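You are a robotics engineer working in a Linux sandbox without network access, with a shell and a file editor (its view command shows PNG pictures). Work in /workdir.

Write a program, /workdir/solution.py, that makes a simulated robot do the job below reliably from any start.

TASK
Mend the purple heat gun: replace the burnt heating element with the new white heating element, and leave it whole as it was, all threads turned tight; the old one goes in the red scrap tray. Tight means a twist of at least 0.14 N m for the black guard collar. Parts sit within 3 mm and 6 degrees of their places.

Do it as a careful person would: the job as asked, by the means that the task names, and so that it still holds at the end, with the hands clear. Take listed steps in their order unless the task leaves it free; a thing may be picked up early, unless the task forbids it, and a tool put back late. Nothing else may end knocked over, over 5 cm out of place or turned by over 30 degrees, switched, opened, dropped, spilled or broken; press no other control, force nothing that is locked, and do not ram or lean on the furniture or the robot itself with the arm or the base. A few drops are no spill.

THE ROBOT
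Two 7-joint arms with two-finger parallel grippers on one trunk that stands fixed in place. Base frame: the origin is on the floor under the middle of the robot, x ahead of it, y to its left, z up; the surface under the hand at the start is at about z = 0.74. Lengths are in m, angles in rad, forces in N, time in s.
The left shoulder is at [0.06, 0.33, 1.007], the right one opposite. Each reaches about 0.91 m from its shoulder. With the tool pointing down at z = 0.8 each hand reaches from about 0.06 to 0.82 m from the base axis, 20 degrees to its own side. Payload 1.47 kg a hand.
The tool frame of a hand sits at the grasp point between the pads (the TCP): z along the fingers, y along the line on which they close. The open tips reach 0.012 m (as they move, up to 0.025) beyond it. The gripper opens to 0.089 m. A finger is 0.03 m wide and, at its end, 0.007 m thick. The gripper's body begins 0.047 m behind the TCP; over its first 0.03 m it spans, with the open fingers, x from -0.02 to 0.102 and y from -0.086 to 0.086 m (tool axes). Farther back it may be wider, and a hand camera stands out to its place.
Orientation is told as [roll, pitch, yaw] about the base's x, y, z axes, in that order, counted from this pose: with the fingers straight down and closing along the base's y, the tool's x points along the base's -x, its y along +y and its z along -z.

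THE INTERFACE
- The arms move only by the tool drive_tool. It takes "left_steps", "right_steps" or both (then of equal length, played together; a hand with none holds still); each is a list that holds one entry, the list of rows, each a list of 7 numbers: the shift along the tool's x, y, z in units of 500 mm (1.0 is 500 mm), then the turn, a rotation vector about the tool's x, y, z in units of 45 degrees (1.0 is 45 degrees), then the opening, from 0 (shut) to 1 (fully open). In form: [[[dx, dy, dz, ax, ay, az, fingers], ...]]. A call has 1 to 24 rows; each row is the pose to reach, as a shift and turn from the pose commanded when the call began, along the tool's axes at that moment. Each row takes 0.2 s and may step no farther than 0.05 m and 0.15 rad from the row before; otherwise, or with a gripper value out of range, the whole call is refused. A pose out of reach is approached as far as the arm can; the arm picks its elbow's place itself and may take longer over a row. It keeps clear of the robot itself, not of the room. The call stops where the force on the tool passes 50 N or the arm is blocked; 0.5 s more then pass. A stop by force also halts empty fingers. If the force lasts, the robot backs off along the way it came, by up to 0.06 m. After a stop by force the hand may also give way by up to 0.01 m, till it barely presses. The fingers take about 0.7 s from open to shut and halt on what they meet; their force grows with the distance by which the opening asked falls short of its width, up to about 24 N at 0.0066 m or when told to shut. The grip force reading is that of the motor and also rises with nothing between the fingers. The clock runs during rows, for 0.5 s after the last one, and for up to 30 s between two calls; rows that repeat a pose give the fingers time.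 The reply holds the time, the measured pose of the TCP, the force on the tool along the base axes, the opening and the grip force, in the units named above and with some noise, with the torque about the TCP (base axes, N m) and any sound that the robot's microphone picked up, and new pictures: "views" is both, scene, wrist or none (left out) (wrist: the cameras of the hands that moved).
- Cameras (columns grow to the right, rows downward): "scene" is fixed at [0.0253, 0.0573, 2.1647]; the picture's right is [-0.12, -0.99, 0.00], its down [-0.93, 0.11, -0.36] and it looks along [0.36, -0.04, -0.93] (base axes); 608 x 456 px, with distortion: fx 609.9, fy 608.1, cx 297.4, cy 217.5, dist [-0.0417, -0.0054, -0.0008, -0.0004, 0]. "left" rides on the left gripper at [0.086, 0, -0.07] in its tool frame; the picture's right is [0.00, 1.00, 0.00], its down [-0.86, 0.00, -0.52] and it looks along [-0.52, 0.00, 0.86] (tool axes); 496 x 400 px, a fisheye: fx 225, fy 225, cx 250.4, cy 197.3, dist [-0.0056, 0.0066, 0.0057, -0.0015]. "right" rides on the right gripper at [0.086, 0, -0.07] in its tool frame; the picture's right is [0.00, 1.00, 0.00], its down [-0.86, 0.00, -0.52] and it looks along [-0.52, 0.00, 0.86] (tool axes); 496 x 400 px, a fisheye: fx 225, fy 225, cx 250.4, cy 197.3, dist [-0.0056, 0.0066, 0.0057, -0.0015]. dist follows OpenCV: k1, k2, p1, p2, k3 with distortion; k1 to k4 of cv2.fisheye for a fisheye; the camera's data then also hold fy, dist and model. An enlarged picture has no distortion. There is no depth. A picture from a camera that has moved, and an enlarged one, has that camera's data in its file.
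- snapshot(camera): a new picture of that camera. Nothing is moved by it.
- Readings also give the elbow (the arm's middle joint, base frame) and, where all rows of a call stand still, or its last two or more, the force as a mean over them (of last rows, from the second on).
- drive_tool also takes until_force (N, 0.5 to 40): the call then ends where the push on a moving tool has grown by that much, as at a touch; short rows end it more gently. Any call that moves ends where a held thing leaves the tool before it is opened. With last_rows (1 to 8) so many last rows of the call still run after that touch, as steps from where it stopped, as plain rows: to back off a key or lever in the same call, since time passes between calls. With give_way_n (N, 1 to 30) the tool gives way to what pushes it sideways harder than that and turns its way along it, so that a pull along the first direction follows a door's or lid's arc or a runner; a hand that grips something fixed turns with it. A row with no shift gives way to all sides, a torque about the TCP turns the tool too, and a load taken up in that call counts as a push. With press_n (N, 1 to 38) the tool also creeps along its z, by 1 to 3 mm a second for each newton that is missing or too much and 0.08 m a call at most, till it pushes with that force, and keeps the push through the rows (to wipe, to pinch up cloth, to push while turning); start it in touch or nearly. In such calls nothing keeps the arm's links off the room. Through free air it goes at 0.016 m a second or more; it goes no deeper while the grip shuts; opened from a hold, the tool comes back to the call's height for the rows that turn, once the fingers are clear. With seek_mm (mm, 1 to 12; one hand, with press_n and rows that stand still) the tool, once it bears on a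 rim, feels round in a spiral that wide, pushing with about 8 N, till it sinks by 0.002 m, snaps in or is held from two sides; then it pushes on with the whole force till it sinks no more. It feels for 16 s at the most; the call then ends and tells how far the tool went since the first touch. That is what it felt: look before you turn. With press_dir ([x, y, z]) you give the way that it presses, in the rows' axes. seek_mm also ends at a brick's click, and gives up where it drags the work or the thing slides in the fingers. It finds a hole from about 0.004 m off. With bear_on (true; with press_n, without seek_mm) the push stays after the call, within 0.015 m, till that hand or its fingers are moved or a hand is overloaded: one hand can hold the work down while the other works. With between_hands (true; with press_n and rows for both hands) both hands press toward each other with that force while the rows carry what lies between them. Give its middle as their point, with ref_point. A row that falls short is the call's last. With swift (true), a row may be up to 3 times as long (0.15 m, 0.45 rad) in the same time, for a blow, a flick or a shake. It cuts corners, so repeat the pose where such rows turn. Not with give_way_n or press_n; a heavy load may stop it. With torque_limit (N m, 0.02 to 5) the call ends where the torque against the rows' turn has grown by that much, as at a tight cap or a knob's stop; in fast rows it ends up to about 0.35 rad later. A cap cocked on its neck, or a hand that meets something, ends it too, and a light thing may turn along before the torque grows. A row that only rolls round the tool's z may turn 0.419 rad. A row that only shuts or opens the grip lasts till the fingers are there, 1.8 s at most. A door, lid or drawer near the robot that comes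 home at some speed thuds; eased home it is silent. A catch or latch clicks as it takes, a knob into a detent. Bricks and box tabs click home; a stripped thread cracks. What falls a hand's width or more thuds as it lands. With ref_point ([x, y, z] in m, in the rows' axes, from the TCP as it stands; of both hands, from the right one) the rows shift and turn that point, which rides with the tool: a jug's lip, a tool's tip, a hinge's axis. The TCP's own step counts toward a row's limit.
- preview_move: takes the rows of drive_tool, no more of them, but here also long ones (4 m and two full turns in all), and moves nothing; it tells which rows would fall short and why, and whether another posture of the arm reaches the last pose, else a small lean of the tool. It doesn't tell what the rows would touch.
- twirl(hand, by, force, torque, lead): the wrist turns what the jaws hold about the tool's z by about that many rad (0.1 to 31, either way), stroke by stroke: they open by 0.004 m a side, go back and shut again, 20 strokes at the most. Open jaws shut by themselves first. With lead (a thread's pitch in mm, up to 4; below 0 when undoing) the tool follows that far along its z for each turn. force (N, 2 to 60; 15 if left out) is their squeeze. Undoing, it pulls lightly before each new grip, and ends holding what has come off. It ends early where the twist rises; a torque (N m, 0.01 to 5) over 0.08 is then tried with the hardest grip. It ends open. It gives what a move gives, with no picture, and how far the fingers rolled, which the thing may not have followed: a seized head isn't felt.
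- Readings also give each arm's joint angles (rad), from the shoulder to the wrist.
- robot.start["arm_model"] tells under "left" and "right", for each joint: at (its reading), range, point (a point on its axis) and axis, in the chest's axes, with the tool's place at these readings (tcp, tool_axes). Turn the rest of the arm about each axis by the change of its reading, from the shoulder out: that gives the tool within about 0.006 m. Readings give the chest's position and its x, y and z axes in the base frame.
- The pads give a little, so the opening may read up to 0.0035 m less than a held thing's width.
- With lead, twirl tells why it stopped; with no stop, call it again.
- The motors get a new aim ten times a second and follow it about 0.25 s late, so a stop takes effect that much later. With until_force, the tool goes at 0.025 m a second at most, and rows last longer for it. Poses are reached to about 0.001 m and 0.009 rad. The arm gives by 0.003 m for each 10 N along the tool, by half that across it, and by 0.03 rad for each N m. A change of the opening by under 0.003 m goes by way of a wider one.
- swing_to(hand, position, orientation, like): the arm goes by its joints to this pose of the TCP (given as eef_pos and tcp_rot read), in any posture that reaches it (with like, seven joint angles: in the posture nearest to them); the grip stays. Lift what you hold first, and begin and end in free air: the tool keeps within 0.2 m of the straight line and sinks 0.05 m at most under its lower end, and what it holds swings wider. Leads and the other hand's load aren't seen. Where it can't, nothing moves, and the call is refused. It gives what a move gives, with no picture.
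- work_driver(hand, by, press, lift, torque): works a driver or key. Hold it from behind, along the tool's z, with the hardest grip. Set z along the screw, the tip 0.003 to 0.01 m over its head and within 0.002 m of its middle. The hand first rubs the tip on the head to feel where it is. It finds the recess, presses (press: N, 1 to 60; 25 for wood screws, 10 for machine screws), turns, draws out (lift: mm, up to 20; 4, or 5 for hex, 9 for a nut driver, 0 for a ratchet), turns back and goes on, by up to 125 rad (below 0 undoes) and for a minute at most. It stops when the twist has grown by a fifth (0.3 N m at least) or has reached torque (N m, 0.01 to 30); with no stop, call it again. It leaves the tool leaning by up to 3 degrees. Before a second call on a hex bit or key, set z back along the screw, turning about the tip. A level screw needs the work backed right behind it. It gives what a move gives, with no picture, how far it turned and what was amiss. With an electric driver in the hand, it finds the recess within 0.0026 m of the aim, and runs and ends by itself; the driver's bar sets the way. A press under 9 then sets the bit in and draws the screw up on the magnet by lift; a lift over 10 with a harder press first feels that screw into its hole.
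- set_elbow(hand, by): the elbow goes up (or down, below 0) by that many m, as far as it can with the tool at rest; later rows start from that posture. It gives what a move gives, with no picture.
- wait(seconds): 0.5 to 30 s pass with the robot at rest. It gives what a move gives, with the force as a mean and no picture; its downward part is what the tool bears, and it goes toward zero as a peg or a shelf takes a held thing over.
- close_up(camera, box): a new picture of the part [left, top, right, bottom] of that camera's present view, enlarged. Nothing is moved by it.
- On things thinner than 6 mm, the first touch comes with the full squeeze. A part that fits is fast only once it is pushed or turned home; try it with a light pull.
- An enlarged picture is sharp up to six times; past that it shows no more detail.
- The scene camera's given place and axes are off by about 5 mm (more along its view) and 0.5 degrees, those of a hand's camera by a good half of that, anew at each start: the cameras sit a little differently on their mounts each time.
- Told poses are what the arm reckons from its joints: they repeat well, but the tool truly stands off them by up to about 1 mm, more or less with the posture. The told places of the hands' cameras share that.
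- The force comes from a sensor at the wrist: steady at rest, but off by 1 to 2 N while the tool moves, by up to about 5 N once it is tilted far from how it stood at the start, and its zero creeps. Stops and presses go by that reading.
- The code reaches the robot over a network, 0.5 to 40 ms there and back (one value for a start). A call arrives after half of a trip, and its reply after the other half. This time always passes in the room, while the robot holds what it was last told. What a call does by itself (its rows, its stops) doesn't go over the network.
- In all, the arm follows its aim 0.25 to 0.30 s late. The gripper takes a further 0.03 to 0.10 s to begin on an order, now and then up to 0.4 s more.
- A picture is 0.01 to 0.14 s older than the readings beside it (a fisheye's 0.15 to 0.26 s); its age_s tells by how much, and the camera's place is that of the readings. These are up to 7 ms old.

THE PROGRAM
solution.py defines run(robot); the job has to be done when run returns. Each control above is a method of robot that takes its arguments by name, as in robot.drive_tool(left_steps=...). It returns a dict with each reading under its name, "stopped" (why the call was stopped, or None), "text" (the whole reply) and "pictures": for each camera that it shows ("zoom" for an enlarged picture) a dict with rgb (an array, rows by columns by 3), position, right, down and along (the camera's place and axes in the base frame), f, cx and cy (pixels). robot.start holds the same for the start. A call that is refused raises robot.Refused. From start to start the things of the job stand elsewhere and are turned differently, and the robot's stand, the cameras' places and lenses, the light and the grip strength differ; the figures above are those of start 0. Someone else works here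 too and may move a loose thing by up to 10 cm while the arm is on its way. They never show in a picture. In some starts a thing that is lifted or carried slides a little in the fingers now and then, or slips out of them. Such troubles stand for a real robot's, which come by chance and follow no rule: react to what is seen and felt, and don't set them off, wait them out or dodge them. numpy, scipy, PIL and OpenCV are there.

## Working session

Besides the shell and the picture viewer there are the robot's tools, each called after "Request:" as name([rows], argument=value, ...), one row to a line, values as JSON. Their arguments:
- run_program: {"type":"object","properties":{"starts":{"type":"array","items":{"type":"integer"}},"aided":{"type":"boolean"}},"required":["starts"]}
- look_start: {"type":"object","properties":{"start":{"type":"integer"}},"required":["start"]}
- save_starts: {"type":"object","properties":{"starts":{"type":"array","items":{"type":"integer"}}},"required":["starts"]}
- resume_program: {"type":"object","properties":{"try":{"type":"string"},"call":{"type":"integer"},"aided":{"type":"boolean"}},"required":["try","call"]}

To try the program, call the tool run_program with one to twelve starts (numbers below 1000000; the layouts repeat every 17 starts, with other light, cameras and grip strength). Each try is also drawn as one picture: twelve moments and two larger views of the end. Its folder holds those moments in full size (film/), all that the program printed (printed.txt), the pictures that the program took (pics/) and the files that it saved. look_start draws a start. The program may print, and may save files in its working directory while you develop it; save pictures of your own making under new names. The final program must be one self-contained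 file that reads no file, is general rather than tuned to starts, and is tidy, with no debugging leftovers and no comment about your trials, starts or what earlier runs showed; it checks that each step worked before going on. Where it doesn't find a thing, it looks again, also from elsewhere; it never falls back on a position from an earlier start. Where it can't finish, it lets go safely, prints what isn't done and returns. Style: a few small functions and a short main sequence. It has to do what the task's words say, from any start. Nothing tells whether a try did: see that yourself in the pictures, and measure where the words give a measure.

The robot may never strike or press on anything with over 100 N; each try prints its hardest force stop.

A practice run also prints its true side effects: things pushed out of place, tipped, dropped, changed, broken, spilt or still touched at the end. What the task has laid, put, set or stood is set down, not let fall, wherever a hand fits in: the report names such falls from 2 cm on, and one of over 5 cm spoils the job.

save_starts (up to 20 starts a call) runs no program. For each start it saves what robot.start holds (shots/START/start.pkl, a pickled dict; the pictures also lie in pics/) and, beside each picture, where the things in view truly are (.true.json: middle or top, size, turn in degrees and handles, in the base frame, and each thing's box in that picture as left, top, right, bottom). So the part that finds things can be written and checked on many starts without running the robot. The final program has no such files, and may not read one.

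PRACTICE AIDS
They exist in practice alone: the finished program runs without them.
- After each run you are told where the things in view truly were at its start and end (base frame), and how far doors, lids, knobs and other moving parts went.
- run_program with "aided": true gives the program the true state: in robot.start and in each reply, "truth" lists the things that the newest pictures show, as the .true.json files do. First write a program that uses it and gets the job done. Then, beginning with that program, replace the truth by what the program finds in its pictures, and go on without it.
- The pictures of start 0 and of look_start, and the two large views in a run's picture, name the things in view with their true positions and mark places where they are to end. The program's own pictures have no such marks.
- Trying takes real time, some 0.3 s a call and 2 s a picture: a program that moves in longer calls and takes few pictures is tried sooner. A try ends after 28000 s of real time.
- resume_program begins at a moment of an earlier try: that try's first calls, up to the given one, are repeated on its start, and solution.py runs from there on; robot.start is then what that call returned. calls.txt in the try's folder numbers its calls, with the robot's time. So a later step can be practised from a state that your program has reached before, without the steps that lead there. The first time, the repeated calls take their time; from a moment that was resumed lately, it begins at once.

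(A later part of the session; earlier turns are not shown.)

Request:
run_program(starts=[3,7,11], aided=true)

```text
start 3: the program ran to its end; ended at 369 s after 233 calls; force stops 0; side effects: none; picture: runs/009_start3/film.png
truly, at the start (base frame, m): steel nozzle tube middle [0.645, 0.07, 0.899], turned -90.0 degrees; white heating element middle [0.53, 0.375, 0.753], turned 3.0 degrees; black guard collar middle [0.645, 0.07, 0.87], turned -90.0 degrees; burnt heating element middle [0.645, 0.07, 0.89], turned -90.0 degrees; red scrap tray top [0.635, -0.225, 0.744], turned -90.0 degrees; spares block middle [0.635, 0.28, 0.749], turned -90.0 degrees
truly, at the end (base frame, m): steel nozzle tube middle [0.644, 0.07, 0.899], turned -92.0 degrees; white heating element middle [0.644, 0.071, 0.89], turned 90.0 degrees; black guard collar middle [0.644, 0.071, 0.876], turned 62.0 degrees; burnt heating element middle [0.633, -0.213, 0.757], turned -180.0 degrees; red scrap tray top [0.635, -0.225, 0.744], turned -90.0 degrees
859, 0.92] in hand [ 4.6  0.7 88. ] open 0.0452
   SEE tube_table tube [0.606, 0.174, 0.773] -89.0 0 [0.74, 0.806] in hand [-84.9 -40.8  74. ] open 0.0503
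   SEE tube_table tube [0.606, 0.174, 0.773] -89.0 0 [0.74, 0.806] in hand [-0.6  0.7 73.2] open 0.0503
   settle 0 [0.1 0.1 0.2] [0.003 0.    0.003]
   SEE tube_held tube [0.606, 0.174, 0.823] -89.0 0 [0.79, 0.856] in hand [ 0.1 -0.  16.1] open 0.0325
   >> 307.7 left ['left hand out of reach, approached as far as the arm can: row 4 (row 4: joint 1 at its end (1 is at the shoulder); short by 0.005 m and 0.0 rad)']
SHORT left [0.68334097 0.07823105 0.982     ] [0.         0.         0.18177567] [0.6799 0.0827 0.9812] [0.    0.    0.182]
   SEE new_top white [0.644, 0.071, 0.89] 90.0 0 [0.859, 0.92] in hand [37.4 -5.  91.2] open 0.0325
   SEE tube_held tube [0.643, 0.071, 0.967] -89.0 0 [0.934, 1.0] in hand [ 0.3  0.3 15.6] open 0.0325
   settle 3 [-0.6 -0.5 -0.2] [-0.007  0.004 -0.001]
tube in left t 318.0 pos [0.6446 0.0705 0.9152] ang [-0.007  0.004  0.181] F [-0.4  0.1  0.3] open 0.0325 elbow 1.0868 j7 -2.009
   SEE  tube [0.644, 0.071, 0.899] -89.0 1 [0.866, 0.932] in hand [ 0.4  0.7 16.2] open 0.0325
   SEE rim2 tube [0.644, 0.07, 0.899] -89.0 0 [0.866, 0.932] in hand [-0.7  0.1 73.5] open 0.0503
   SEE collar_table collar [0.516, 0.1, 0.755] 88.0 0 [0.74, 0.77] in hand [-0.1  0.7 60. ] open 0.0724
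   settle 3 [ 0.8 -0.4  0.2] [ 0.007 -0.005 -0.001]
   SEE collar_held collar [0.515, 0.101, 0.805] 88.0 0 [0.79, 0.82] in hand [ 0.1  0.7 20.5] open 0.0508
   SEE  tube [0.644, 0.07, 0.899] -89.0 0 [0.866, 0.932] in hand [ 0.9 -1.5 83.2] open 0.0508
   SEE collar_held collar [0.644, 0.072, 0.962] 88.0 0 [0.946, 0.977] in hand [ 0.3  0.6 20.2] open 0.0508
   settle 3 [-0.8 -0.5  0.4] [-0.007  0.002 -0.002]
collar in left t 344.6 pos [0.6438 0.0692 0.9547] ang [-0.005  0.002  0.18 ] F [-0.1 -0.1  0.4] open 0.0508 elbow 1.1079 j7 -2.039
   SEE  collar [0.644, 0.069, 0.934] 88.0 1 [0.919, 0.95] in hand [-0.2 -0.1 20.7] open 0.0508
   >> 361.7 left ['fingers rolled: 0.524', 'strokes: 1', 'stopped: the grip shut on nothing']
twirl left t 361.7 pos [0.6439 0.0697 0.9537] ang [ 0.003 -0.004  2.803] F [-0.2 -0.1 -0.2] open 0.032 elbow 1.14 j7 0.532
{'left_torque': [0.0, -0.02, 0.01], 'right_torque': [-0.03, 0.0, 0.0]}
   SEE  collar [0.644, 0.071, 0.876] 62.0 0 [0.861, 0.891] in hand [-0.  -1.5 77.7] open 0.032
   SEE done collar [0.644, 0.071, 0.876] 62.0 0 [0.861, 0.891] in hand [  0.2  -1.3 103.6] open 0.0751

start 7: the program ran to its end; ended at 382 s after 230 calls; force stops 0; side effects: none; picture: runs/009_start7/film.png
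truly, at the start (base frame, m): steel nozzle tube middle [0.595, -0.03, 0.899], turned -90.0 degrees; white heating element middle [0.671, 0.193, 0.753], turned 47.0 degrees; black guard collar middle [0.595, -0.03, 0.87], turned -90.0 degrees; burnt heating element middle [0.595, -0.03, 0.89], turned -90.0 degrees; red scrap tray top [0.585, -0.325, 0.744], turned -90.0 degrees; spares block middle [0.585, 0.18, 0.749], turned -90.0 degrees; purple heat gun middle [0.595, -0.087, 0.81], turned -90.0 degrees
truly, at the end (base frame, m): steel nozzle tube middle [0.595, -0.03, 0.899], turned -86.0 degrees; white heating element middle [0.595, -0.03, 0.89], turned 90.0 degrees; black guard collar middle [0.595, -0.03, 0.876], turned -46.0 degrees; burnt heating element middle [0.588, -0.31, 0.757], turned -180.0 degrees; red scrap tray top [0.585, -0.325, 0.744], turned -90.0 degrees
ube_table tube [0.465, 0.101, 0.773] -89.0 0 [0.74, 0.806] in hand [ 0.3  2.2 72.5] open 0.0498
   settle 3 [-0.2 -0.1 -0.1] [-0.002  0.002 -0.005]
   SEE tube_held tube [0.465, 0.101, 0.823] -89.0 0 [0.79, 0.856] in hand [ 0.5 -0.1 15.7] open 0.0323
   SEE new_top white [0.595, -0.03, 0.89] 90.0 0 [0.859, 0.92] in hand [40.2 -0.2 92.7] open 0.0323
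   SEE tube_held tube [0.594, -0.03, 0.966] -89.0 0 [0.933, 0.999] in hand [ 0.7 -0.1 15.5] open 0.0323
   settle 3 [ 0.  -0.2  0.2] [-0.002  0.002 -0.003]
tube in right t 309.3 pos [ 0.596  -0.0296  0.9184] ang [-0.002  0.002 -0.092] F [0.5 0.6 0.5] open 0.0323 elbow 1.227 j7 -2.386
   SEE  tube [0.596, -0.03, 0.903] -88.0 0 [0.87, 0.936] in hand [-0.1 -0.4 15.4] open 0.0323
   >> 327.1 right ['the right tool went since the first touch: [-0.0002, -0.0015, -0.0003]']
SHORT right [ 0.596  -0.0296  0.9184] [-0.002  0.002 -0.092] [ 0.5953 -0.0308  0.9143] [ 0.005  0.004 -0.07 ]
sought right t 327.1 pos [ 0.5953 -0.0308  0.9143] ang [ 0.005  0.004 -0.07 ] F [0.6 3.6 1.8] open 0.0319 elbow 1.2271 j7 -2.41
   SEE  tube [0.596, -0.031, 0.899] -81.0 1 [0.866, 0.933] in hand [-0.8 -0.2 15.3] open 0.0319
   SEE rim2 tube [0.595, -0.031, 0.899] -82.0 0 [0.866, 0.932] in hand [-0.3 -1.  73.8] open 0.0502
   SEE collar_table collar [0.466, 0.0, 0.755] -90.0 0 [0.74, 0.77] in hand [-1.9  0.4 60.6] open 0.0718
   settle 3 [-0.3  0.5 -0.4] [ 0.     0.    -0.002]
   SEE collar_held collar [0.465, 0.0, 0.805] -89.0 0 [0.79, 0.82] in hand [ 1.2  0.5 20.1] open 0.0517
   SEE  tube [0.595, -0.031, 0.899] -82.0 0 [0.866, 0.932] in hand [-0.3 -0.9 82.1] open 0.0517
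   SEE collar_held collar [0.594, -0.03, 0.961] -89.0 0 [0.946, 0.976] in hand [ 0.9 -0.4 20.1] open 0.0517
   settle 3 [ 0.8 -0.1 -0.2] [-0.007  0.002 -0.002]
collar in right t 354.0 pos [ 0.597  -0.0301  0.9538] ang [-0.007  0.002 -0.091] F [0.3 0.6 0.5] open 0.0517 elbow 1.2292 j7 -2.386
   SEE  collar [0.596, -0.03, 0.934] -89.0 2 [0.918, 0.95] in hand [ 1.   0.1 19.8] open 0.0517
   >> 376.0 right ['fingers rolled: 5.411', 'strokes: 2', 'stopped: the grip shut on nothing']
twirl right t 376.0 pos [ 0.5958 -0.0295  0.9478] ang [ 0.007 -0.004 -2.361] F [0.4 0.8 0. ] open 0.0319 elbow 1.2359 j7 -0.215
{'left_torque': [-0.04, 0.03, 0.01], 'right_torque': [-0.15, 0.06, 0.01]}
   SEE  collar [0.595, -0.03, 0.876] -46.0 0 [0.861, 0.891] in hand [-0.6 -0.7 71.8] open 0.0319
   SEE done collar [0.595, -0.03, 0.876] -46.0 0 [0.861, 0.891] in hand [  0.8  -1.4 104.5] open 0.0749

start 11: the program ran to its end; ended at 206 s after 111 calls; force stops 0; side effects: none; picture: runs/009_start11/film.png
truly, at the start (base frame, m): steel nozzle tube middle [0.595, -0.08, 0.899], turned -90.0 degrees; white heating element middle [0.727, -0.121, 0.753], turned -52.0 degrees; black guard collar middle [0.595, -0.08, 0.87], turned -90.0 degrees; burnt heating element middle [0.595, -0.08, 0.89], turned -90.0 degrees; red scrap tray top [0.585, -0.375, 0.744], turned -90.0 degrees; purple heat gun middle [0.595, -0.137, 0.81], turned -90.0 degrees; spares block middle [0.585, 0.13, 0.749], turned -90.0 degrees
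truly, at the end (base frame, m): steel nozzle tube middle [0.465, 0.061, 0.773], turned -89.0 degrees; white heating element middle [0.727, -0.121, 0.753], turned -52.0 degrees; black guard collar middle [0.466, -0.039, 0.755], turned -84.0 degrees; burnt heating element middle [0.586, -0.361, 0.757], turned 180.0 degrees; red scrap tray top [0.585, -0.375, 0.744], turned -90.0 degrees; purple heat gun middle [0.596, -0.138, 0.81], turned -90.0 degrees; red scrap tray middle [0.585, -0.375, 0.757], turned -90.0 degrees; spares block middle [0.585, 0.13, 0.749], turned -90.0 degrees; heat gun leaflet middle [0.792, 0.187, 0.873], turned -85.0 degrees; black tool battery middle [0.805, -0.5, 0.766], turned -76.0 degrees
 0.881] -48.0 0 [0.866, 0.896] in hand [-0.4  0.6 21.1] open 0.0508
   SEE collar_held collar [0.465, -0.039, 0.766] -84.0 0 [0.751, 0.782] in hand [-0.1 -0.1 24.1] open 0.0503
collar down right t 124.3 pos [ 0.465  -0.0389  0.7842] ang [ 0.     0.005 -0.162] F [-0.2 -0.2  0.2] open 0.05 elbow 1.1301 j7 -1.609
   SEE rim2 tube [0.596, -0.081, 0.899] -90.0 0 [0.866, 0.932] in hand [-1.4 -1.1 73. ] open 0.0724
   settle 3 [-0.6 -0.4  0.3] [0.    0.    0.001]
   SEE tube_held tube [0.596, -0.081, 0.899] -89.0 0 [0.866, 0.932] in hand [-0.4  0.2 16. ] open 0.0325
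   SEE tube_held tube [0.465, 0.06, 0.784] -89.0 0 [0.751, 0.817] in hand [-0.2 -0.2 16.4] open 0.0325
tube down right t 146.6 pos [0.4654 0.0603 0.7891] ang [ 0.    -0.002 -0.162] F [ 0.  -0.3  0.4] open 0.0325 elbow 1.1179 j7 -1.552
   SEE old burnt [0.596, -0.081, 0.89] -90.0 0 [0.859, 0.92] in hand [76.8  0.7 78.5] open 0.0452
   settle 2 [-0.1 -0.1  0.1] [ 0.002  0.003 -0.007]
   >> 160.5 right ['heard: pop']
   SEE old_held burnt [0.596, -0.081, 0.89] -90.0 0 [0.859, 0.92] in hand [11.4  0.  29.6] open 0.026
   SEE old_held burnt [0.585, -0.36, 0.771] 180.0 87 [0.755, 0.787] in hand [11.4  0.4 30.6] open 0.026
old down right t 172.0 pos [ 0.5847 -0.3899  0.7722] ang [-0.002  0.786 -1.569] F [ 0.  -0.1  0.2] open 0.026 elbow 1.0241 j7 -1.515
   SEE tray2 burnt [0.586, -0.361, 0.757] 180.0 90 [0.741, 0.772] in hand [-47.2   1.5  88.2] open 0.0316
   SEE tile white [0.727, -0.121, 0.753] -52.0 90 [0.74, 0.766] in hand [-91.4  36.8 270.6] open 0.0316
   >> 188.3 right ['right hand out of reach, approached as far as the arm can: row 13 (row 13: joint 1 at its end (1 is at the shoulder); short by 0.004 m and 0.122 rad)']
SHORT right [ 0.727 -0.121  0.98 ] [ 0.          0.         -5.61996019] [ 0.7035 -0.1288  0.9888] [-5.00000000e-03 -4.00000000e-03 -4.32318531e+00]
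   SEE lying white [0.727, -0.121, 0.753] -52.0 90 [0.74, 0.766] in hand [-1.2  1.6 80.4] open 0.0423
   >> 194.0 right ['right hand out of reach, approached as far as the arm can: row 2 (row 2: joint 1, 7 at its end (1 is at the shoulder); short by 0.01 m and 0.017 rad)']
SHORT right [ 0.72305995 -0.12407831  0.76689054] [ 2.00000000e-03 -7.00000000e-03 -5.61118531e+00] [ 0.7266 -0.1238  0.8245] [ 0.         -0.007      -5.61118531]
   SEE flat_held white [0.727, -0.121, 0.753] -52.0 90 [0.74, 0.766] in hand [-1.5  1.9 71.5] open 0.0
LOST white
   SEE  white [0.727, -0.121, 0.753] -52.0 90 [0.74, 0.766] in hand [-1.5  1.9 71.5] open 0.0
```

```bash
cd /workdir; ls runs
```

```text
002_start0
003_start0
004_start0
005_start0
006_start0
007_start0
008_start11
008_start3
008_start7
009_start11
009_start3
009_start7
```

```bash
cd /workdir; ls; ls dev runs; cat dev/aided2.py
```

```text
__pycache__
dev
pics
runs
shots
solution.py
start0
dev:
a.png
aided.py
aided2.py
e1.py
e2.py
e3.py
e4.py
e5.py
kin.py
lib0.py
m0.png
m1.png
m1.py
m2.png
mont.py
util.py

runs:
002_start0
003_start0
004_start0
005_start0
006_start0
007_start0
008_start11
008_start3
008_start7
009_start11
009_start3
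009_start7
import numpy as np, cv2, pickle
from scipy.spatial.transform import Rotation as Rot
DOWN = np.diag([-1.0, 1.0, -1.0]); UP=np.array([0,0,1.0])
def rpy(a): return Rot.from_euler('xyz',a).as_matrix() @ DOWN
def wrap(a,c=0.0): return (a-c+np.pi)%(2*np.pi)-np.pi+c
def heading(a): return np.array([np.cos(a),np.sin(a),0])
TABLE=0.74; Q=np.pi/4
class Hand:
    def __init__(s, robot, side):
        s.robot, s.side = robot, side; s.sign=1 if side=='left' else -1
        s.shoulder=np.array([0.06,0.33*s.sign,1.007])
        s.read(robot.start); c=robot.start['pictures'].get(side); s.lens=c; s.n=0
        s.cam=np.array([0.086,0,-0.07]); s.axes=np.array([[0,1,0],[-0.855,0,-0.519],[-0.519,0,0.855]])
        s.grip = min(1.0, s.opening/0.0888) if robot.start[side+'_grip_force']<5 else 0
    def bearing(s,p): return np.arctan2(p[1]-s.shoulder[1],p[0]-s.shoulder[0])
    def read(s, r):
        s.r=r; g=lambda k: np.array(r[s.side+'_'+k],float)
        s.pos,s.ang,s.force,s.opening,s.q=g('eef_pos'),g('tcp_rot'),g('contact_force'),float(g('opening')),g('joint angles')
        s.ang[2]=wrap(s.ang[2],s.bearing(s.pos)+s.sign*(s.q[6]+np.pi)); s.rot=rpy(s.ang)
        odd=[l for l in r['text'].split('\n') if not l.startswith(('left_','right_','chest','time_s','right joints','left joints'))]
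        odd=[l.split(';')[0] if 'commanded pose' in l else l for l in odd if 'as much as was asked' not in l]
        if odd: print('   >>',r['time_s'],s.side,odd)
        return r
    def rows(s,poses):
        return {s.side+'_steps':[[[*map(float,s.rot.T@(p-s.pos)/0.5), *map(float,Rot.from_matrix(s.rot.T@rpy(a)).as_rotvec()/Q), float(s.grip)] for p,a in poses]]}
    def go(s,p=None,ang=None,step=0.035,hold=1,**kw):
        p=s.pos if p is None else np.array(p,float)
        if ang is None: ang=s.ang
        else: ang=np.array([ang[0],ang[1],wrap(ang[2],s.bearing(p)+s.sign*(np.pi-0.35))])
        n=int(max(1,np.ceil(np.linalg.norm(p-s.pos)/step),np.ceil(np.linalg.norm(ang-s.ang)/0.12)))
        poses=[(s.pos+(p-s.pos)*k/n,s.ang+(ang-s.ang)*k/n) for k in range(1,n+1)]+[(p,ang)]*hold
        for i in range(0,len(poses),24):
            r=s.read(s.robot.drive_tool(**s.rows(poses[i:i+24]),**kw))
            if r['stopped']: return r
        if np.linalg.norm(s.pos-p)>0.004 or np.abs(s.ang-ang).max()>0.03: print('SHORT',s.side,p,ang,s.pos,s.ang)
        return r
    def settle(s,p,ang,tol=0.0003):
        for k in range(4):
            s.go(p,ang,step=0.02)
            if np.linalg.norm((s.pos-p))<tol: break
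        print('   settle',k,((s.pos-p)*1000).round(1),(wrap(s.ang-ang)).round(3))
    def travel(s,p,ang,z):
        if s.pos[2]<z-0.003: s.go([*s.pos[:2],z])
        s.go([p[0],p[1],max(z,p[2])],ang)
        if p[2]<z: s.go(p,ang)
    def fingers(s,w):
        s.grip=min(1,w/0.0888); return s.go(hold=1)
    def touch(s,d,f=2.5):
        r=s.go(s.pos-d*UP,step=0.002,hold=0,until_force=f); return bool(r['stopped'])
    def call(s,name,**kw):
        r=s.read(getattr(s.robot,name)(hand=s.side,**kw)); return r
    def log(s,tag=''):
        print(tag,s.side,'t',s.r['time_s'],'pos',s.pos,'ang',s.ang.round(3),'F',s.force,'open',s.opening,'elbow',s.r[s.side+'_elbow'][2],'j7',s.q[6])
    def look(s,P,half,tag,name=None):
        if P is None: r=s.robot.snapshot(camera=s.side); pic=r['pictures'][s.side]
        else:
            v=s.axes@(s.rot.T@(np.array(P)-s.pos)-s.cam); t=np.arctan2(np.hypot(*v[:2]),v[2])
            u,w=np.array([248,200])+225*t*v[:2]/np.hypot(*v[:2]); h=max(42,225*half/np.linalg.norm(v))
            r=s.robot.close_up(camera=s.side,box=[int(max(0,u-h)),int(max(0,w-h)),int(min(496,u+h)),int(min(400,w+h))]); pic=r['pictures']['zoom']
        N[0]+=1
        pickle.dump(dict(pic,tag=tag,side=s.side,pos=s.pos,rot=s.rot,opening=s.opening,truth=r['truth']),open('%03d_%s.pkl'%(N[0],tag),'wb'))
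        if name: return s.see(name,r['truth'],tag)
    def see(s,name,truth=None,tag=''):
        for cam in ([None] if truth else [])+[s.side,'scene','left' if s.side=='right' else 'right']:
            for t in (s.robot.snapshot(camera=cam)['truth'] if cam else truth):
                if name in t['name'] and 'centre' in t:
                    print('   SEE',tag,name,t['centre'],t['yaw'],t['tilt'],t['foot_top_z'],'in hand',(s.rot.T@(t['centre']-s.pos)*1000).round(1),'open',s.opening)
                    return np.array(t['centre']),np.radians(t['yaw']),t['tilt']
        print('   NOT SEEN',name); raise SystemExit
    def held(s,tag,name):
        x=s.look(s.pos+s.rot@[0,0,0.012],0.045,tag,name)
        if s.opening<0.02 or np.linalg.norm(x[0]-s.pos)>0.05:
            print('LOST',name); s.robot.wait(seconds=10); s.see(name); s.robot.snapshot(camera='scene'); raise Lost
        return x
    def can(s,p,ang):
        ang=np.array([ang[0],ang[1],wrap(ang[2],s.bearing(p)+s.sign*(np.pi-0.35))])
        t=s.robot.preview_move(**s.rows([(s.pos+(p-s.pos)*k/4,s.ang+(ang-s.ang)*k/4) for k in range(1,5)]))['text']
        if 'short' in t: print('   cannot',s.side,p,ang,t)
        return 'short' not in t
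    def park(s): s.travel([0.28,0.38*s.sign,1.08],[0,0,0.5*s.sign],0.98)
class Lost(Exception): pass
N=[0]
def tip(w): return 0.025-0.013*(w/0.089)**2
def run(robot):
    try: job(robot)
    except Lost: pass
def job(robot):
    L,R=Hand(robot,'left'),Hand(robot,'right')
    T={}
    for t in robot.start['truth']:
        T[t['name'].split()[0]]=dict(t,centre=t.get('centre',t.get('top')))
    g=np.array(T['steel']['centre']); g[2]=0; tray=np.array(T['red']['centre']); e=np.array(T['white']['centre'])
    W=L if g[1]>0.01 else R; O=R if W is L else L
    rim=g+0.932*UP
    W.park()
    for H in (O,W):
        b=H.bearing(g)
        views=[(rim+0.02*heading(y)+0.10*UP,[0,-Q,y]) for y in (-0.5*H.sign,0,0.6*H.sign)]+[(rim+0.04*UP,[0,0,b+H.sign*y]) for y in (0.5,2.0,3.6)]
        for p,a in views:
            if H.can(p,a): H.go(p,a,hold=2); H.look(rim,0.03,'rim')
        if H is O: O.park()
    A=[0,0,W.bearing(g)+0.6*W.sign]
    W.go(g+[-0.1,0,1.0],[0,0,0]); W.look(None,0,'strip')
    def spot(want,avoid):
        c=[np.array([g[0]-dx,y,TABLE]) for dx in (0.13,0.15,0.17,0.2) for y in np.arange(-0.4,0.4,0.02)]
        c=[p for p in c if all(np.linalg.norm((p-a)[:2])>d for a,d in avoid)]
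        return min(c,key=lambda p:np.linalg.norm((p-want)[:2])+0.3*np.linalg.norm((p-W.shoulder)[:2]))
    stage=np.array([g[0]-0.17,g[1]-0.10,TABLE])
    av=[(e,0.12),(stage,0.13),(stage+[0,-0.1,0],0.13)]
    pc=spot(g,av); pt=spot(g,av+[(pc,0.10)])
    print('spots',pc,pt,stage)
    # collar off
    W.travel(g+0.97*UP,A,0.97); W.fingers(0.072); W.settle(g+0.945*UP,A); W.go(g+0.889*UP,A,step=0.01); W.log('at collar')
    for k in range(3):
        r=W.call('twirl',by=-20,force=24,torque=1.0,lead=-3); W.log('twirl')
        if r['stopped'] and 'come off' in r['stopped']: break
    W.grip=0; W.held('collar_held','collar')
    W.go([*W.pos[:2],0.982],step=0.01)
    W.travel(pc+0.05*UP,A,0.982); W.held('collar_held','collar'); W.touch(0.03); W.log('collar down'); W.fingers(0.072); W.go(W.pos+0.08*UP)
    # tube off
    W.travel(g+0.972*UP,A,0.972); g=W.look(rim,0.03,'rim2','tube')[0]*[1,1,0]; W.fingers(0.05); W.settle(g+0.945*UP,A); W.go(g+0.915*UP,A,step=0.01); W.fingers(0); W.held('tube_held','tube') 
    W.go([*W.pos[:2],0.982],step=0.01)
    W.travel(pt+0.06*UP,A,0.982); W.held('tube_held','tube'); W.touch(0.03); W.log('tube down'); W.fingers(0.05); W.go(W.pos+0.08*UP)
    if W is L: L.park()
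    # old element
    B=[0,-Q,0]; RB=rpy(B)
    R.travel(g+[0,0,1.0],B,0.98); R.fingers(0.045); g=R.look(g+0.89*UP,0.05,'old','burnt')[0]*[1,1,0]
    p=g+0.906*UP-RB@[0,0,0.018]
    R.settle(p-RB@[0,0,0.04],B); R.go(p,B,step=0.01); R.fingers(0); R.held('old_held','burnt')
    R.go(R.pos+0.02*UP,step=0.004); R.go(R.pos+0.03*UP)
    C=[0,Q,-np.pi/2]
    R.travel([tray[0],tray[1]-0.015,0.95],C,0.95); R.look(None,0,'tray'); R.go([tray[0],tray[1]-0.015,0.785]); R.held('old_held','burnt'); R.touch(0.04); R.log('old down'); R.fingers(0.031); R.go(R.pos+0.08*UP); R.look(tray,0.08,'tray2','burnt')
    # new element
    H=min((L,R),key=lambda h:np.linalg.norm((e-h.shoulder)[:2]))
    if H is L: R.park()
    p=e+0.27*UP; d=np.linalg.norm((p-H.shoulder)[:2]); p[:2]=H.shoulder[:2]+(p-H.shoulder)[:2]*min(1,0.6/d)
    H.travel(p,[0,0,H.bearing(p)+0.4*H.sign],1.0); H.look(None,0,'around'); e,yaw,_=H.look(e+[0.03,0.03,0],0.15,'tile','white')
    for k in range(4):
        d=yaw+np.pi/2
        y=max((d,d+np.pi),key=lambda y: min(0.16,np.linalg.norm((e-0.09*heading(y)-g)[:2]))+0.05*np.cos(y))
        H.travel(e+0.08*UP,[0,0,y],0.98); H.fingers(0.042)
        e2,yaw,_=H.look(e,0.05,'lying','white'); moved=np.linalg.norm(e2-e)>0.004; e=e2
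        if not moved: break
    p=e-0.005*heading(d); p[2]=TABLE+tip(0.026)+0.003
    H.go(p,step=0.01,until_force=5); H.fingers(0); H.held('flat_held','white')
    H.travel(stage+0.04*UP,[0,0,y+np.pi/2-d],0.98); H.held('flat_held','white'); H.touch(0.03); H.log('staged'); H.fingers(0.0295); H.go(hold=4); H.go(H.pos+0.015*UP,step=0.003); H.go(H.pos+0.06*UP)
    if H is L: L.park()
    e,yaw=stage+[0,0,0.013],0
    for k in range(4):
        C=[0,Q,yaw-np.pi/2]; p=e-0.024*heading(yaw+np.pi/2); p[2]=TABLE+0.0276+0.004
        R.travel(p+0.03*UP,C,0.98 if H is L and not k else 0.8); R.fingers(0.04)
        e2,yaw,_=R.look(e,0.045,'staged','white'); moved=np.linalg.norm(e2-e)>0.01; e=e2
        if not moved: break
    C=[0,Q,yaw-np.pi/2]; p=e-0.024*heading(yaw+np.pi/2); p[2]=TABLE+0.0276+0.004
    R.settle(p+0.02*UP,C); R.go(p,step=0.01); R.touch(0.015); R.log('table'); R.go(R.pos+0.001*UP); R.fingers(0)
    R.go(R.pos+0.04*UP); R.held('new_held','white'); R.look(R.pos+R.rot@[0.02,0,0.043],0.02,'pins')
    R.travel(g+[0.03,0,0.97],B,0.98)
    e,yaw,tilt=R.held('new_held','white'); roll=wrap(2*(yaw+np.pi/2))/2; B=[0,-Q,-roll]; print('roll',np.degrees(roll))
    R.go(g+0.03*heading(-roll)+0.97*UP,B,hold=2); R.look(g+0.87*UP,0.025,'socket')
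    R.go(g-0.01*heading(-roll)+0.04*heading(np.pi/2-roll)+0.96*UP,B,hold=2); R.look(g+0.87*UP,0.025,'socket')
    R.go(g-0.01*heading(-roll)-0.04*heading(np.pi/2-roll)+0.96*UP,B,hold=2); g=R.look(g+0.87*UP,0.025,'socket','purple')[0]*[1,1,0]+[0,0.057,0]
    R.go(g-0.016*heading(-roll)+0.94*UP,B)
    e,yaw,tilt=R.held('new_held','white')
    p=R.pos+(g+0.903*UP-e); R.settle(p,B); R.look(g+0.875*UP,0.02,'before_in','white')
    for off in [(0,0),(1,0),(-1,0),(0,1),(0,-1)]:
        R.settle(p+[off[0]*0.001,off[1]*0.001,0],B); R.touch(0.02,4); R.log('in')
        if p[2]-R.pos[2]>0.006: break
    else: raise Lost
    R.look(g+0.875*UP,0.02,'in','white')
    R.touch(0.01,10); R.log('in2'); R.see('white')
    R.go(R.pos+0.003*UP,step=0.0005,until_force=1.5,hold=0); R.log('pull'); R.touch(0.01,10); R.log('in3')
    R.fingers(0.045); R.go(R.pos-R.rot@[0,0,0.06]); R.look(g+0.89*UP,0.04,'new_in','white')
    if W is L: R.park()
    # tube on
    c=pt+0.033*UP
    for k in range(4):
        W.travel(c+0.073*UP,A,0.98); W.fingers(0.05)
        c2=W.look(c+0.02*UP,0.045,'tube_table','tube')[0]; moved=np.linalg.norm(c2-c)>0.004; c=c2
        if not moved: break
    W.settle(c+0.05*UP,A); W.go(c+0.016*UP,step=0.01); W.fingers(0); W.go(W.pos+0.05*UP); W.held('tube_held','tube')
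    W.travel(g+0.982*UP+0.04*heading(A[2]),A,0.982); g=W.look(g+0.9*UP,0.04,'new_top','white')[0]*[1,1,0]; W.go(g+0.982*UP); c=W.held('tube_held','tube')[0]
    W.settle(W.pos+g+0.96*UP-c,A); W.go(W.pos-0.05*UP,step=0.005,until_force=4); W.touch(0.03); W.log('tube in'); c=W.see('tube')[0]
    if c[2]>0.901:
        W.go(hold=2,press_n=4,seek_mm=3); W.log('sought'); W.see('tube')
    W.fingers(0.05); W.go(g+0.972*UP); W.look(rim,0.03,'rim2','tube')
    # collar on
    c=pc+0.015*UP
    for k in range(4):
        W.travel(c+0.06*UP,A,0.98); W.fingers(0.072)
        c2=W.look(c,0.045,'collar_table','collar')[0]; moved=np.linalg.norm(c2-c)>0.004; c=c2
        if not moved: break
    W.settle(c+0.045*UP,A); W.go(c+0.02*UP,step=0.01); W.fingers(0); W.go(W.pos+0.05*UP); W.held('collar_held','collar')
    W.travel(g+0.982*UP,A,0.982); g=W.see('tube')[0]*[1,1,0]; c=W.held('collar_held','collar')[0]
    W.settle(W.pos+g+0.955*UP-c,A); W.go(W.pos-0.07*UP,step=0.005,until_force=4); W.touch(0.03); W.log('collar in'); W.see('collar')
    for k in range(3):
        r=W.call('twirl',by=20,force=20,torque=0.25,lead=3); W.log('twirl'); print({k:v for k,v in r.items() if 'torque' in k or 'twist' in k}); W.see('collar')
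        if r['stopped']: break
    W.fingers(0.075); W.go(g+0.98*UP); W.look(g+0.89*UP,0.05,'done','collar'); W.park()
```

```bash
cd /workdir; ls runs/009_start3 runs/009_start7; cut -c1-260 runs/009_start3/printed.txt | head -150
```

```text
runs/009_start3:
001_rim.pkl
002_rim.pkl
003_rim.pkl
004_rim.pkl
005_rim.pkl
006_rim.pkl
007_rim.pkl
008_rim.pkl
009_rim.pkl
010_strip.pkl
011_collar_held.pkl
012_collar_held.pkl
013_rim2.pkl
014_tube_held.pkl
015_tube_held.pkl
016_old.pkl
017_old_held.pkl
018_tray.pkl
019_old_held.pkl
020_tray2.pkl
021_around.pkl
022_tile.pkl
023_lying.pkl
024_flat_held.pkl
025_flat_held.pkl
026_staged.pkl
027_new_held.pkl
028_pins.pkl
029_new_held.pkl
030_socket.pkl
031_socket.pkl
032_socket.pkl
033_new_held.pkl
034_before_in.pkl
035_in.pkl
036_new_in.pkl
037_tube_table.pkl
038_tube_table.pkl
039_tube_held.pkl
040_new_top.pkl
041_tube_held.pkl
042_rim2.pkl
043_collar_table.pkl
044_collar_held.pkl
045_collar_held.pkl
046_done.pkl
calls.txt
film
film.png
pics
printed.txt
solution.py

runs/009_start7:
001_rim.pkl
002_rim.pkl
003_rim.pkl
004_rim.pkl
005_rim.pkl
006_rim.pkl
007_rim.pkl
008_rim.pkl
009_rim.pkl
010_rim.pkl
011_rim.pkl
012_rim.pkl
013_strip.pkl
014_collar_held.pkl
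015_collar_held.pkl
016_rim2.pkl
017_tube_held.pkl
018_tube_held.pkl
019_old.pkl
020_old_held.pkl
021_tray.pkl
022_old_held.pkl
023_tray2.pkl
024_around.pkl
025_tile.pkl
026_lying.pkl
027_flat_held.pkl
028_flat_held.pkl
029_staged.pkl
030_staged.pkl
031_new_held.pkl
032_pins.pkl
033_new_held.pkl
034_socket.pkl
035_socket.pkl
036_socket.pkl
037_new_held.pkl
038_before_in.pkl
039_in.pkl
040_new_in.pkl
041_tube_table.pkl
042_tube_held.pkl
043_new_top.pkl
044_tube_held.pkl
045_rim2.pkl
046_collar_table.pkl
047_collar_held.pkl
048_collar_held.pkl
049_done.pkl
calls.txt
film
film.png
pics
printed.txt
solution.py
   cannot right [0.645 0.07  0.972] [0.         0.         0.09974375] right hand would fall short: row 4 (row 4: the arm is stretched; short by 0.008 m and 0.14 rad; no clear posture reaches the last pose from here; it does with the tool turned by [0.209, -0.
   cannot right [0.645 0.07  0.972] [ 0.          0.         -1.40025625] right hand would fall short: row 1, 2, 3, 4 (row 1: the arm is stretched; short by 0.004 m and 0.087 rad; no clear posture reaches the last pose from here; it does with the tool turned b
   cannot right [0.645 0.07  0.972] [ 0.          0.         -3.00025625] right hand would fall short: row 1, 2, 3, 4 (row 1: the arm is stretched; short by 0.011 m and 0.471 rad; no clear posture reaches the last pose from here; it does with the tool turned b
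spots [0.515 0.1   0.74 ] [0.515 0.2   0.74 ] [ 0.475 -0.03   0.74 ]
   settle 3 [ 0.4  0.  -0.1] [-0.001  0.    -0.001]
at collar left t 47.7 pos [0.6436 0.0697 0.8891] ang [-0.001  0.     0.18 ] F [-0.2 -0.3  0.1] open 0.0721 elbow 1.1239 j7 -2.051
   >> 100.0 left ['fingers rolled: -14.312', 'strokes: 5', 'stopped: it has come off its thread and is still held']
twirl left t 100.0 pos [0.6445 0.069  0.9026] ang [ 2.000e-03 -1.000e-02  5.064e+00] F [-0.3 -0.3 -0.3] open 0.0508 elbow 1.1682 j7 2.724
   SEE collar_held collar [0.645, 0.069, 0.882] 8.0 0 [0.867, 0.897] in hand [ 0.   0.4 20.6] open 0.0508
   SEE collar_held collar [0.515, 0.1, 0.769] 89.0 1 [0.754, 0.785] in hand [ 0.6  0.8 20.9] open 0.0508
collar down left t 116.5 pos [0.516  0.0993 0.7759] ang [ 0.002 -0.002  0.183] F [-0.2 -0.4  0.4] open 0.0508 elbow 1.0429 j7 -1.691
   SEE rim2 tube [0.644, 0.07, 0.899] -89.0 0 [0.866, 0.932] in hand [ 0.9  0.2 73. ] open 0.0721
   settle 0 [0.2 0.2 0. ] [0.    0.    0.001]
   SEE tube_held tube [0.644, 0.07, 0.899] -89.0 0 [0.866, 0.932] in hand [-0.2  0.4 15.6] open 0.0325
   SEE tube_held tube [0.516, 0.201, 0.784] -89.0 0 [0.751, 0.817] in hand [-0.5 -0.  15.4] open 0.0325
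tube down left t 136.2 pos [0.5162 0.2    0.7886] ang [ 0.003 -0.003  0.183] F [ 0.  -0.3  0.4] open 0.0325 elbow 1.0401 j7 -1.834
   SEE old burnt [0.645, 0.07, 0.89] -89.0 0 [0.859, 0.92] in hand [76.3  0.9 77.8] open 0.0449
   settle 0 [ 0.  -0.2  0.2] [-0.005 -0.005  0.003]
   SEE old_held burnt [0.645, 0.07, 0.89] -90.0 0 [0.859, 0.92] in hand [11.1 -0.5 29.3] open 0.026
   >> 155.5 right ['heard: pop']
   SEE old_held burnt [0.635, -0.212, 0.772] -180.0 90 [0.758, 0.785] in hand [11.3 -0.5 28.9] open 0.026
old down right t 165.2 pos [ 0.6353 -0.2404  0.7725] ang [ 0.004  0.785 -1.569] F [-0.1  0.   0.2] open 0.026 elbow 1.179 j7 -2.388
   SEE tray2 burnt [0.633, -0.213, 0.757] -180.0 90 [0.741, 0.772] in hand [-48.2  -2.1  86.3] open 0.0304
   SEE tile white [0.53, 0.375, 0.753] 3.0 90 [0.74, 0.766] in hand [ -1.    0.4 269.5] open 0.0503
   SEE lying white [0.53, 0.375, 0.753] 3.0 90 [0.74, 0.766] in hand [ 0.9 -0.3 80.4] open 0.0423
   SEE flat_held white [0.53, 0.375, 0.753] 3.0 90 [0.74, 0.766] in hand [ 4.2  0.5 13.7] open 0.026
   SEE flat_held white [0.476, -0.025, 0.766] 0.0 90 [0.753, 0.779] in hand [ 5.   0.7 13.8] open 0.026
staged left t 201.3 pos [ 0.4761 -0.0299  0.767 ] ang [1.000e-03 0.000e+00 4.712e+00] F [-0.3 -0.7  0.3] open 0.0257 elbow 1.1781 j7 2.834
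   SEE staged white [0.474, -0.025, 0.753] 0.0 90 [0.737, 0.768] in hand [-13.8  -1.2  54.7] open 0.0396
   settle 1 [-0.1  0.2  0. ] [ 0.002 -0.    -0.   ]
table right t 228.6 pos [ 0.4746 -0.0494  0.7679] ang [ 0.     0.785 -1.571] F [ 0.2 -0.3  0.1] open 0.0396 elbow 1.252 j7 -2.452
   SEE new_held white [0.474, -0.025, 0.793] 0.0 90 [0.777, 0.808] in hand [ 5.9 -0.5 27.9] open 0.0257
   SEE new_held white [0.691, 0.069, 0.946] 102.0 0 [0.916, 0.977] in hand [ 5.9 -0.4 28.1] open 0.0257
roll 12.000000000000018
   SEE socket purple [0.644, 0.014, 0.81] -90.0 0 [0.75, 0.87] in hand [ 90.6 -14.7 121.4] open 0.0257
   SEE new_held white [0.645, 0.071, 0.916] 90.0 1 [0.885, 0.946] in hand [ 5.  -0.4 28.5] open 0.0257
   settle 3 [ 0.  -0.1  0. ] [ 0.009 -0.002 -0.007]
   SEE before_in white [0.644, 0.071, 0.903] 90.0 1 [0.872, 0.933] in hand [ 4.9 -0.3 28.5] open 0.0257
   settle 3 [ 0.2 -0.1 -0.2] [ 0.011  0.007 -0.008]
in right t 254.6 pos [0.6279 0.0752 0.9248] ang [ 0.011 -0.778 -0.217] F [ 0.   0.  -0.7] open 0.0257 elbow 1.2209 j7 -1.646
   settle 3 [ 0.3 -0.1 -0.2] [ 0.009 -0.002 -0.005]
in right t 260.0 pos [0.6291 0.0747 0.9247] ang [ 0.011 -0.789 -0.217] F [ 0.3  0.2 -0.2] open 0.0257 elbow 1.2201 j7 -1.63
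   settle 3 [0.3 0.4 0.7] [-0.003 -0.002  0.001]
in right t 265.4 pos [0.627  0.0742 0.9245] ang [-0.003 -0.789 -0.208] F [0.4 0.  0. ] open 0.0257 elbow 1.221 j7 -1.632
   settle 1 [ 0.   0.1 -0.1] [-0.003 -0.004  0.001]
in right t 268.8 pos [0.6275 0.0761 0.9245] ang [-0.003 -0.789 -0.208] F [0.2 0.1 0.2] open 0.0257 elbow 1.2201 j7 -1.634
   settle 3 [0.2 0.9 0.3] [-0.003  0.001  0.003]
   >> 275.4 right ['heard: snap']
in right t 275.4 pos [0.6283 0.0743 0.9136] ang [-0.005 -0.785 -0.204] F [ 1.2 -0.1  0.5] open 0.0257 elbow 1.2171 j7 -1.62
   SEE in white [0.644, 0.071, 0.89] 90.0 0 [0.859, 0.92] in hand [ 5.3  0.1 28. ] open 0.0257
in2 right t 277.3 pos [0.6283 0.0743 0.9135] ang [-0.005 -0.787 -0.206] F [ 0.6 -0.5  0.5] open 0.0257 elbow 1.2169 j7 -1.614
   SEE  white [0.644, 0.071, 0.89] 90.0 0 [0.859, 0.92] in hand [ 5.3  0.1 28. ] open 0.0257
pull right t 278.4 pos [0.6283 0.0743 0.9135] ang [-0.005 -0.787 -0.206] F [ 0.8 -0.3  0.1] open 0.0257 elbow 1.2169 j7 -1.614
in3 right t 280.3 pos [0.6283 0.0743 0.9135] ang [-0.005 -0.787 -0.206] F [ 0.4 -0.3  0.2] open 0.0257 elbow 1.2169 j7 -1.613
   SEE new_in white [0.644, 0.071, 0.89] 90.0 0 [0.859, 0.92] in hand [ 4.6  0.7 88. ] open 0.0452
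   SEE tube_table tube [0.606, 0.174, 0.773] -89.0 0 [0.74, 0.806] in hand [-84.9 -40.8  74. ] open 0.0503
   SEE tube_table tube [0.606, 0.174, 0.773] -89.0 0 [0.74, 0.806] in hand [-0.6  0.7 73.2] open 0.0503
   settle 0 [0.1 0.1 0.2] [0.003 0.    0.003]
   SEE tube_held tube [0.606, 0.174, 0.823] -89.0 0 [0.79, 0.856] in hand [ 0.1 -0.  16.1] open 0.0325
   >> 307.7 left ['left hand out of reach, approached as far as the arm can: row 4 (row 4: joint 1 at its end (1 is at the shoulder); short by 0.005 m and 0.0 rad)']
SHORT left [0.68334097 0.07823105 0.982     ] [0.         0.         0.18177567] [0.6799 0.0827 0.9812] [0.    0.    0.182]
   SEE new_top white [0.644, 0.071, 0.89] 90.0 0 [0.859, 0.92] in hand [37.4 -5.  91.2] open 0.0325
   SEE tube_held tube [0.643, 0.071, 0.967] -89.0 0 [0.934, 1.0] in hand [ 0.3  0.3 15.6] open 0.0325
   settle 3 [-0.6 -0.5 -0.2] [-0.007  0.004 -0.001]
tube in left t 318.0 pos [0.6446 0.0705 0.9152] ang [-0.007  0.004  0.181] F [-0.4  0.1  0.3] open 0.0325 elbow 1.0868 j7 -2.009
   SEE  tube [0.644, 0.071, 0.899] -89.0 1 [0.866, 0.932] in hand [ 0.4  0.7 16.2] open 0.0325
   SEE rim2 tube [0.644, 0.07, 0.899] -89.0 0 [0.866, 0.932] in hand [-0.7  0.1 73.5] open 0.0503
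   SEE collar_table collar [0.516, 0.1, 0.755] 88.0 0 [0.74, 0.77] in hand [-0.1  0.7 60. ] open 0.0724
   settle 3 [ 0.8 -0.4  0.2] [ 0.007 -0.005 -0.001]
   SEE collar_held collar [0.515, 0.101, 0.805] 88.0 0 [0.79, 0.82] in hand [ 0.1  0.7 20.5] open 0.0508
   SEE  tube [0.644, 0.07, 0.899] -89.0 0 [0.866, 0.932] in hand [ 0.9 -1.5 83.2] open 0.0508
   SEE collar_held collar [0.644, 0.072, 0.962] 88.0 0 [0.946, 0.977] in hand [ 0.3  0.6 20.2] open 0.0508
   settle 3 [-0.8 -0.5  0.4] [-0.007  0.002 -0.002]
collar in left t 344.6 pos [0.6438 0.0692 0.9547] ang [-0.005  0.002  0.18 ] F [-0.1 -0.1  0.4] open 0.0508 elbow 1.1079 j7 -2.039
   SEE  collar [0.644, 0.069, 0.934] 88.0 1 [0.919, 0.95] in hand [-0.2 -0.1 20.7] open 0.0508
   >> 361.7 left ['fingers rolled: 0.524', 'strokes: 1', 'stopped: the grip shut on nothing']
twirl left t 361.7 pos [0.6439 0.0697 0.9537] ang [ 0.003 -0.004  2.803] F [-0.2 -0.1 -0.2] open 0.032 elbow 1.14 j7 0.532
{'left_torque': [0.0, -0.02, 0.01], 'right_torque': [-0.03, 0.0, 0.0]}
   SEE  collar [0.644, 0.071, 0.876] 62.0 0 [0.861, 0.891] in hand [-0.  -1.5 77.7] open 0.032
   SEE done collar [0.644, 0.071, 0.876] 62.0 0 [0.861, 0.891] in hand [  0.2  -1.3 103.6] open 0.0751
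```

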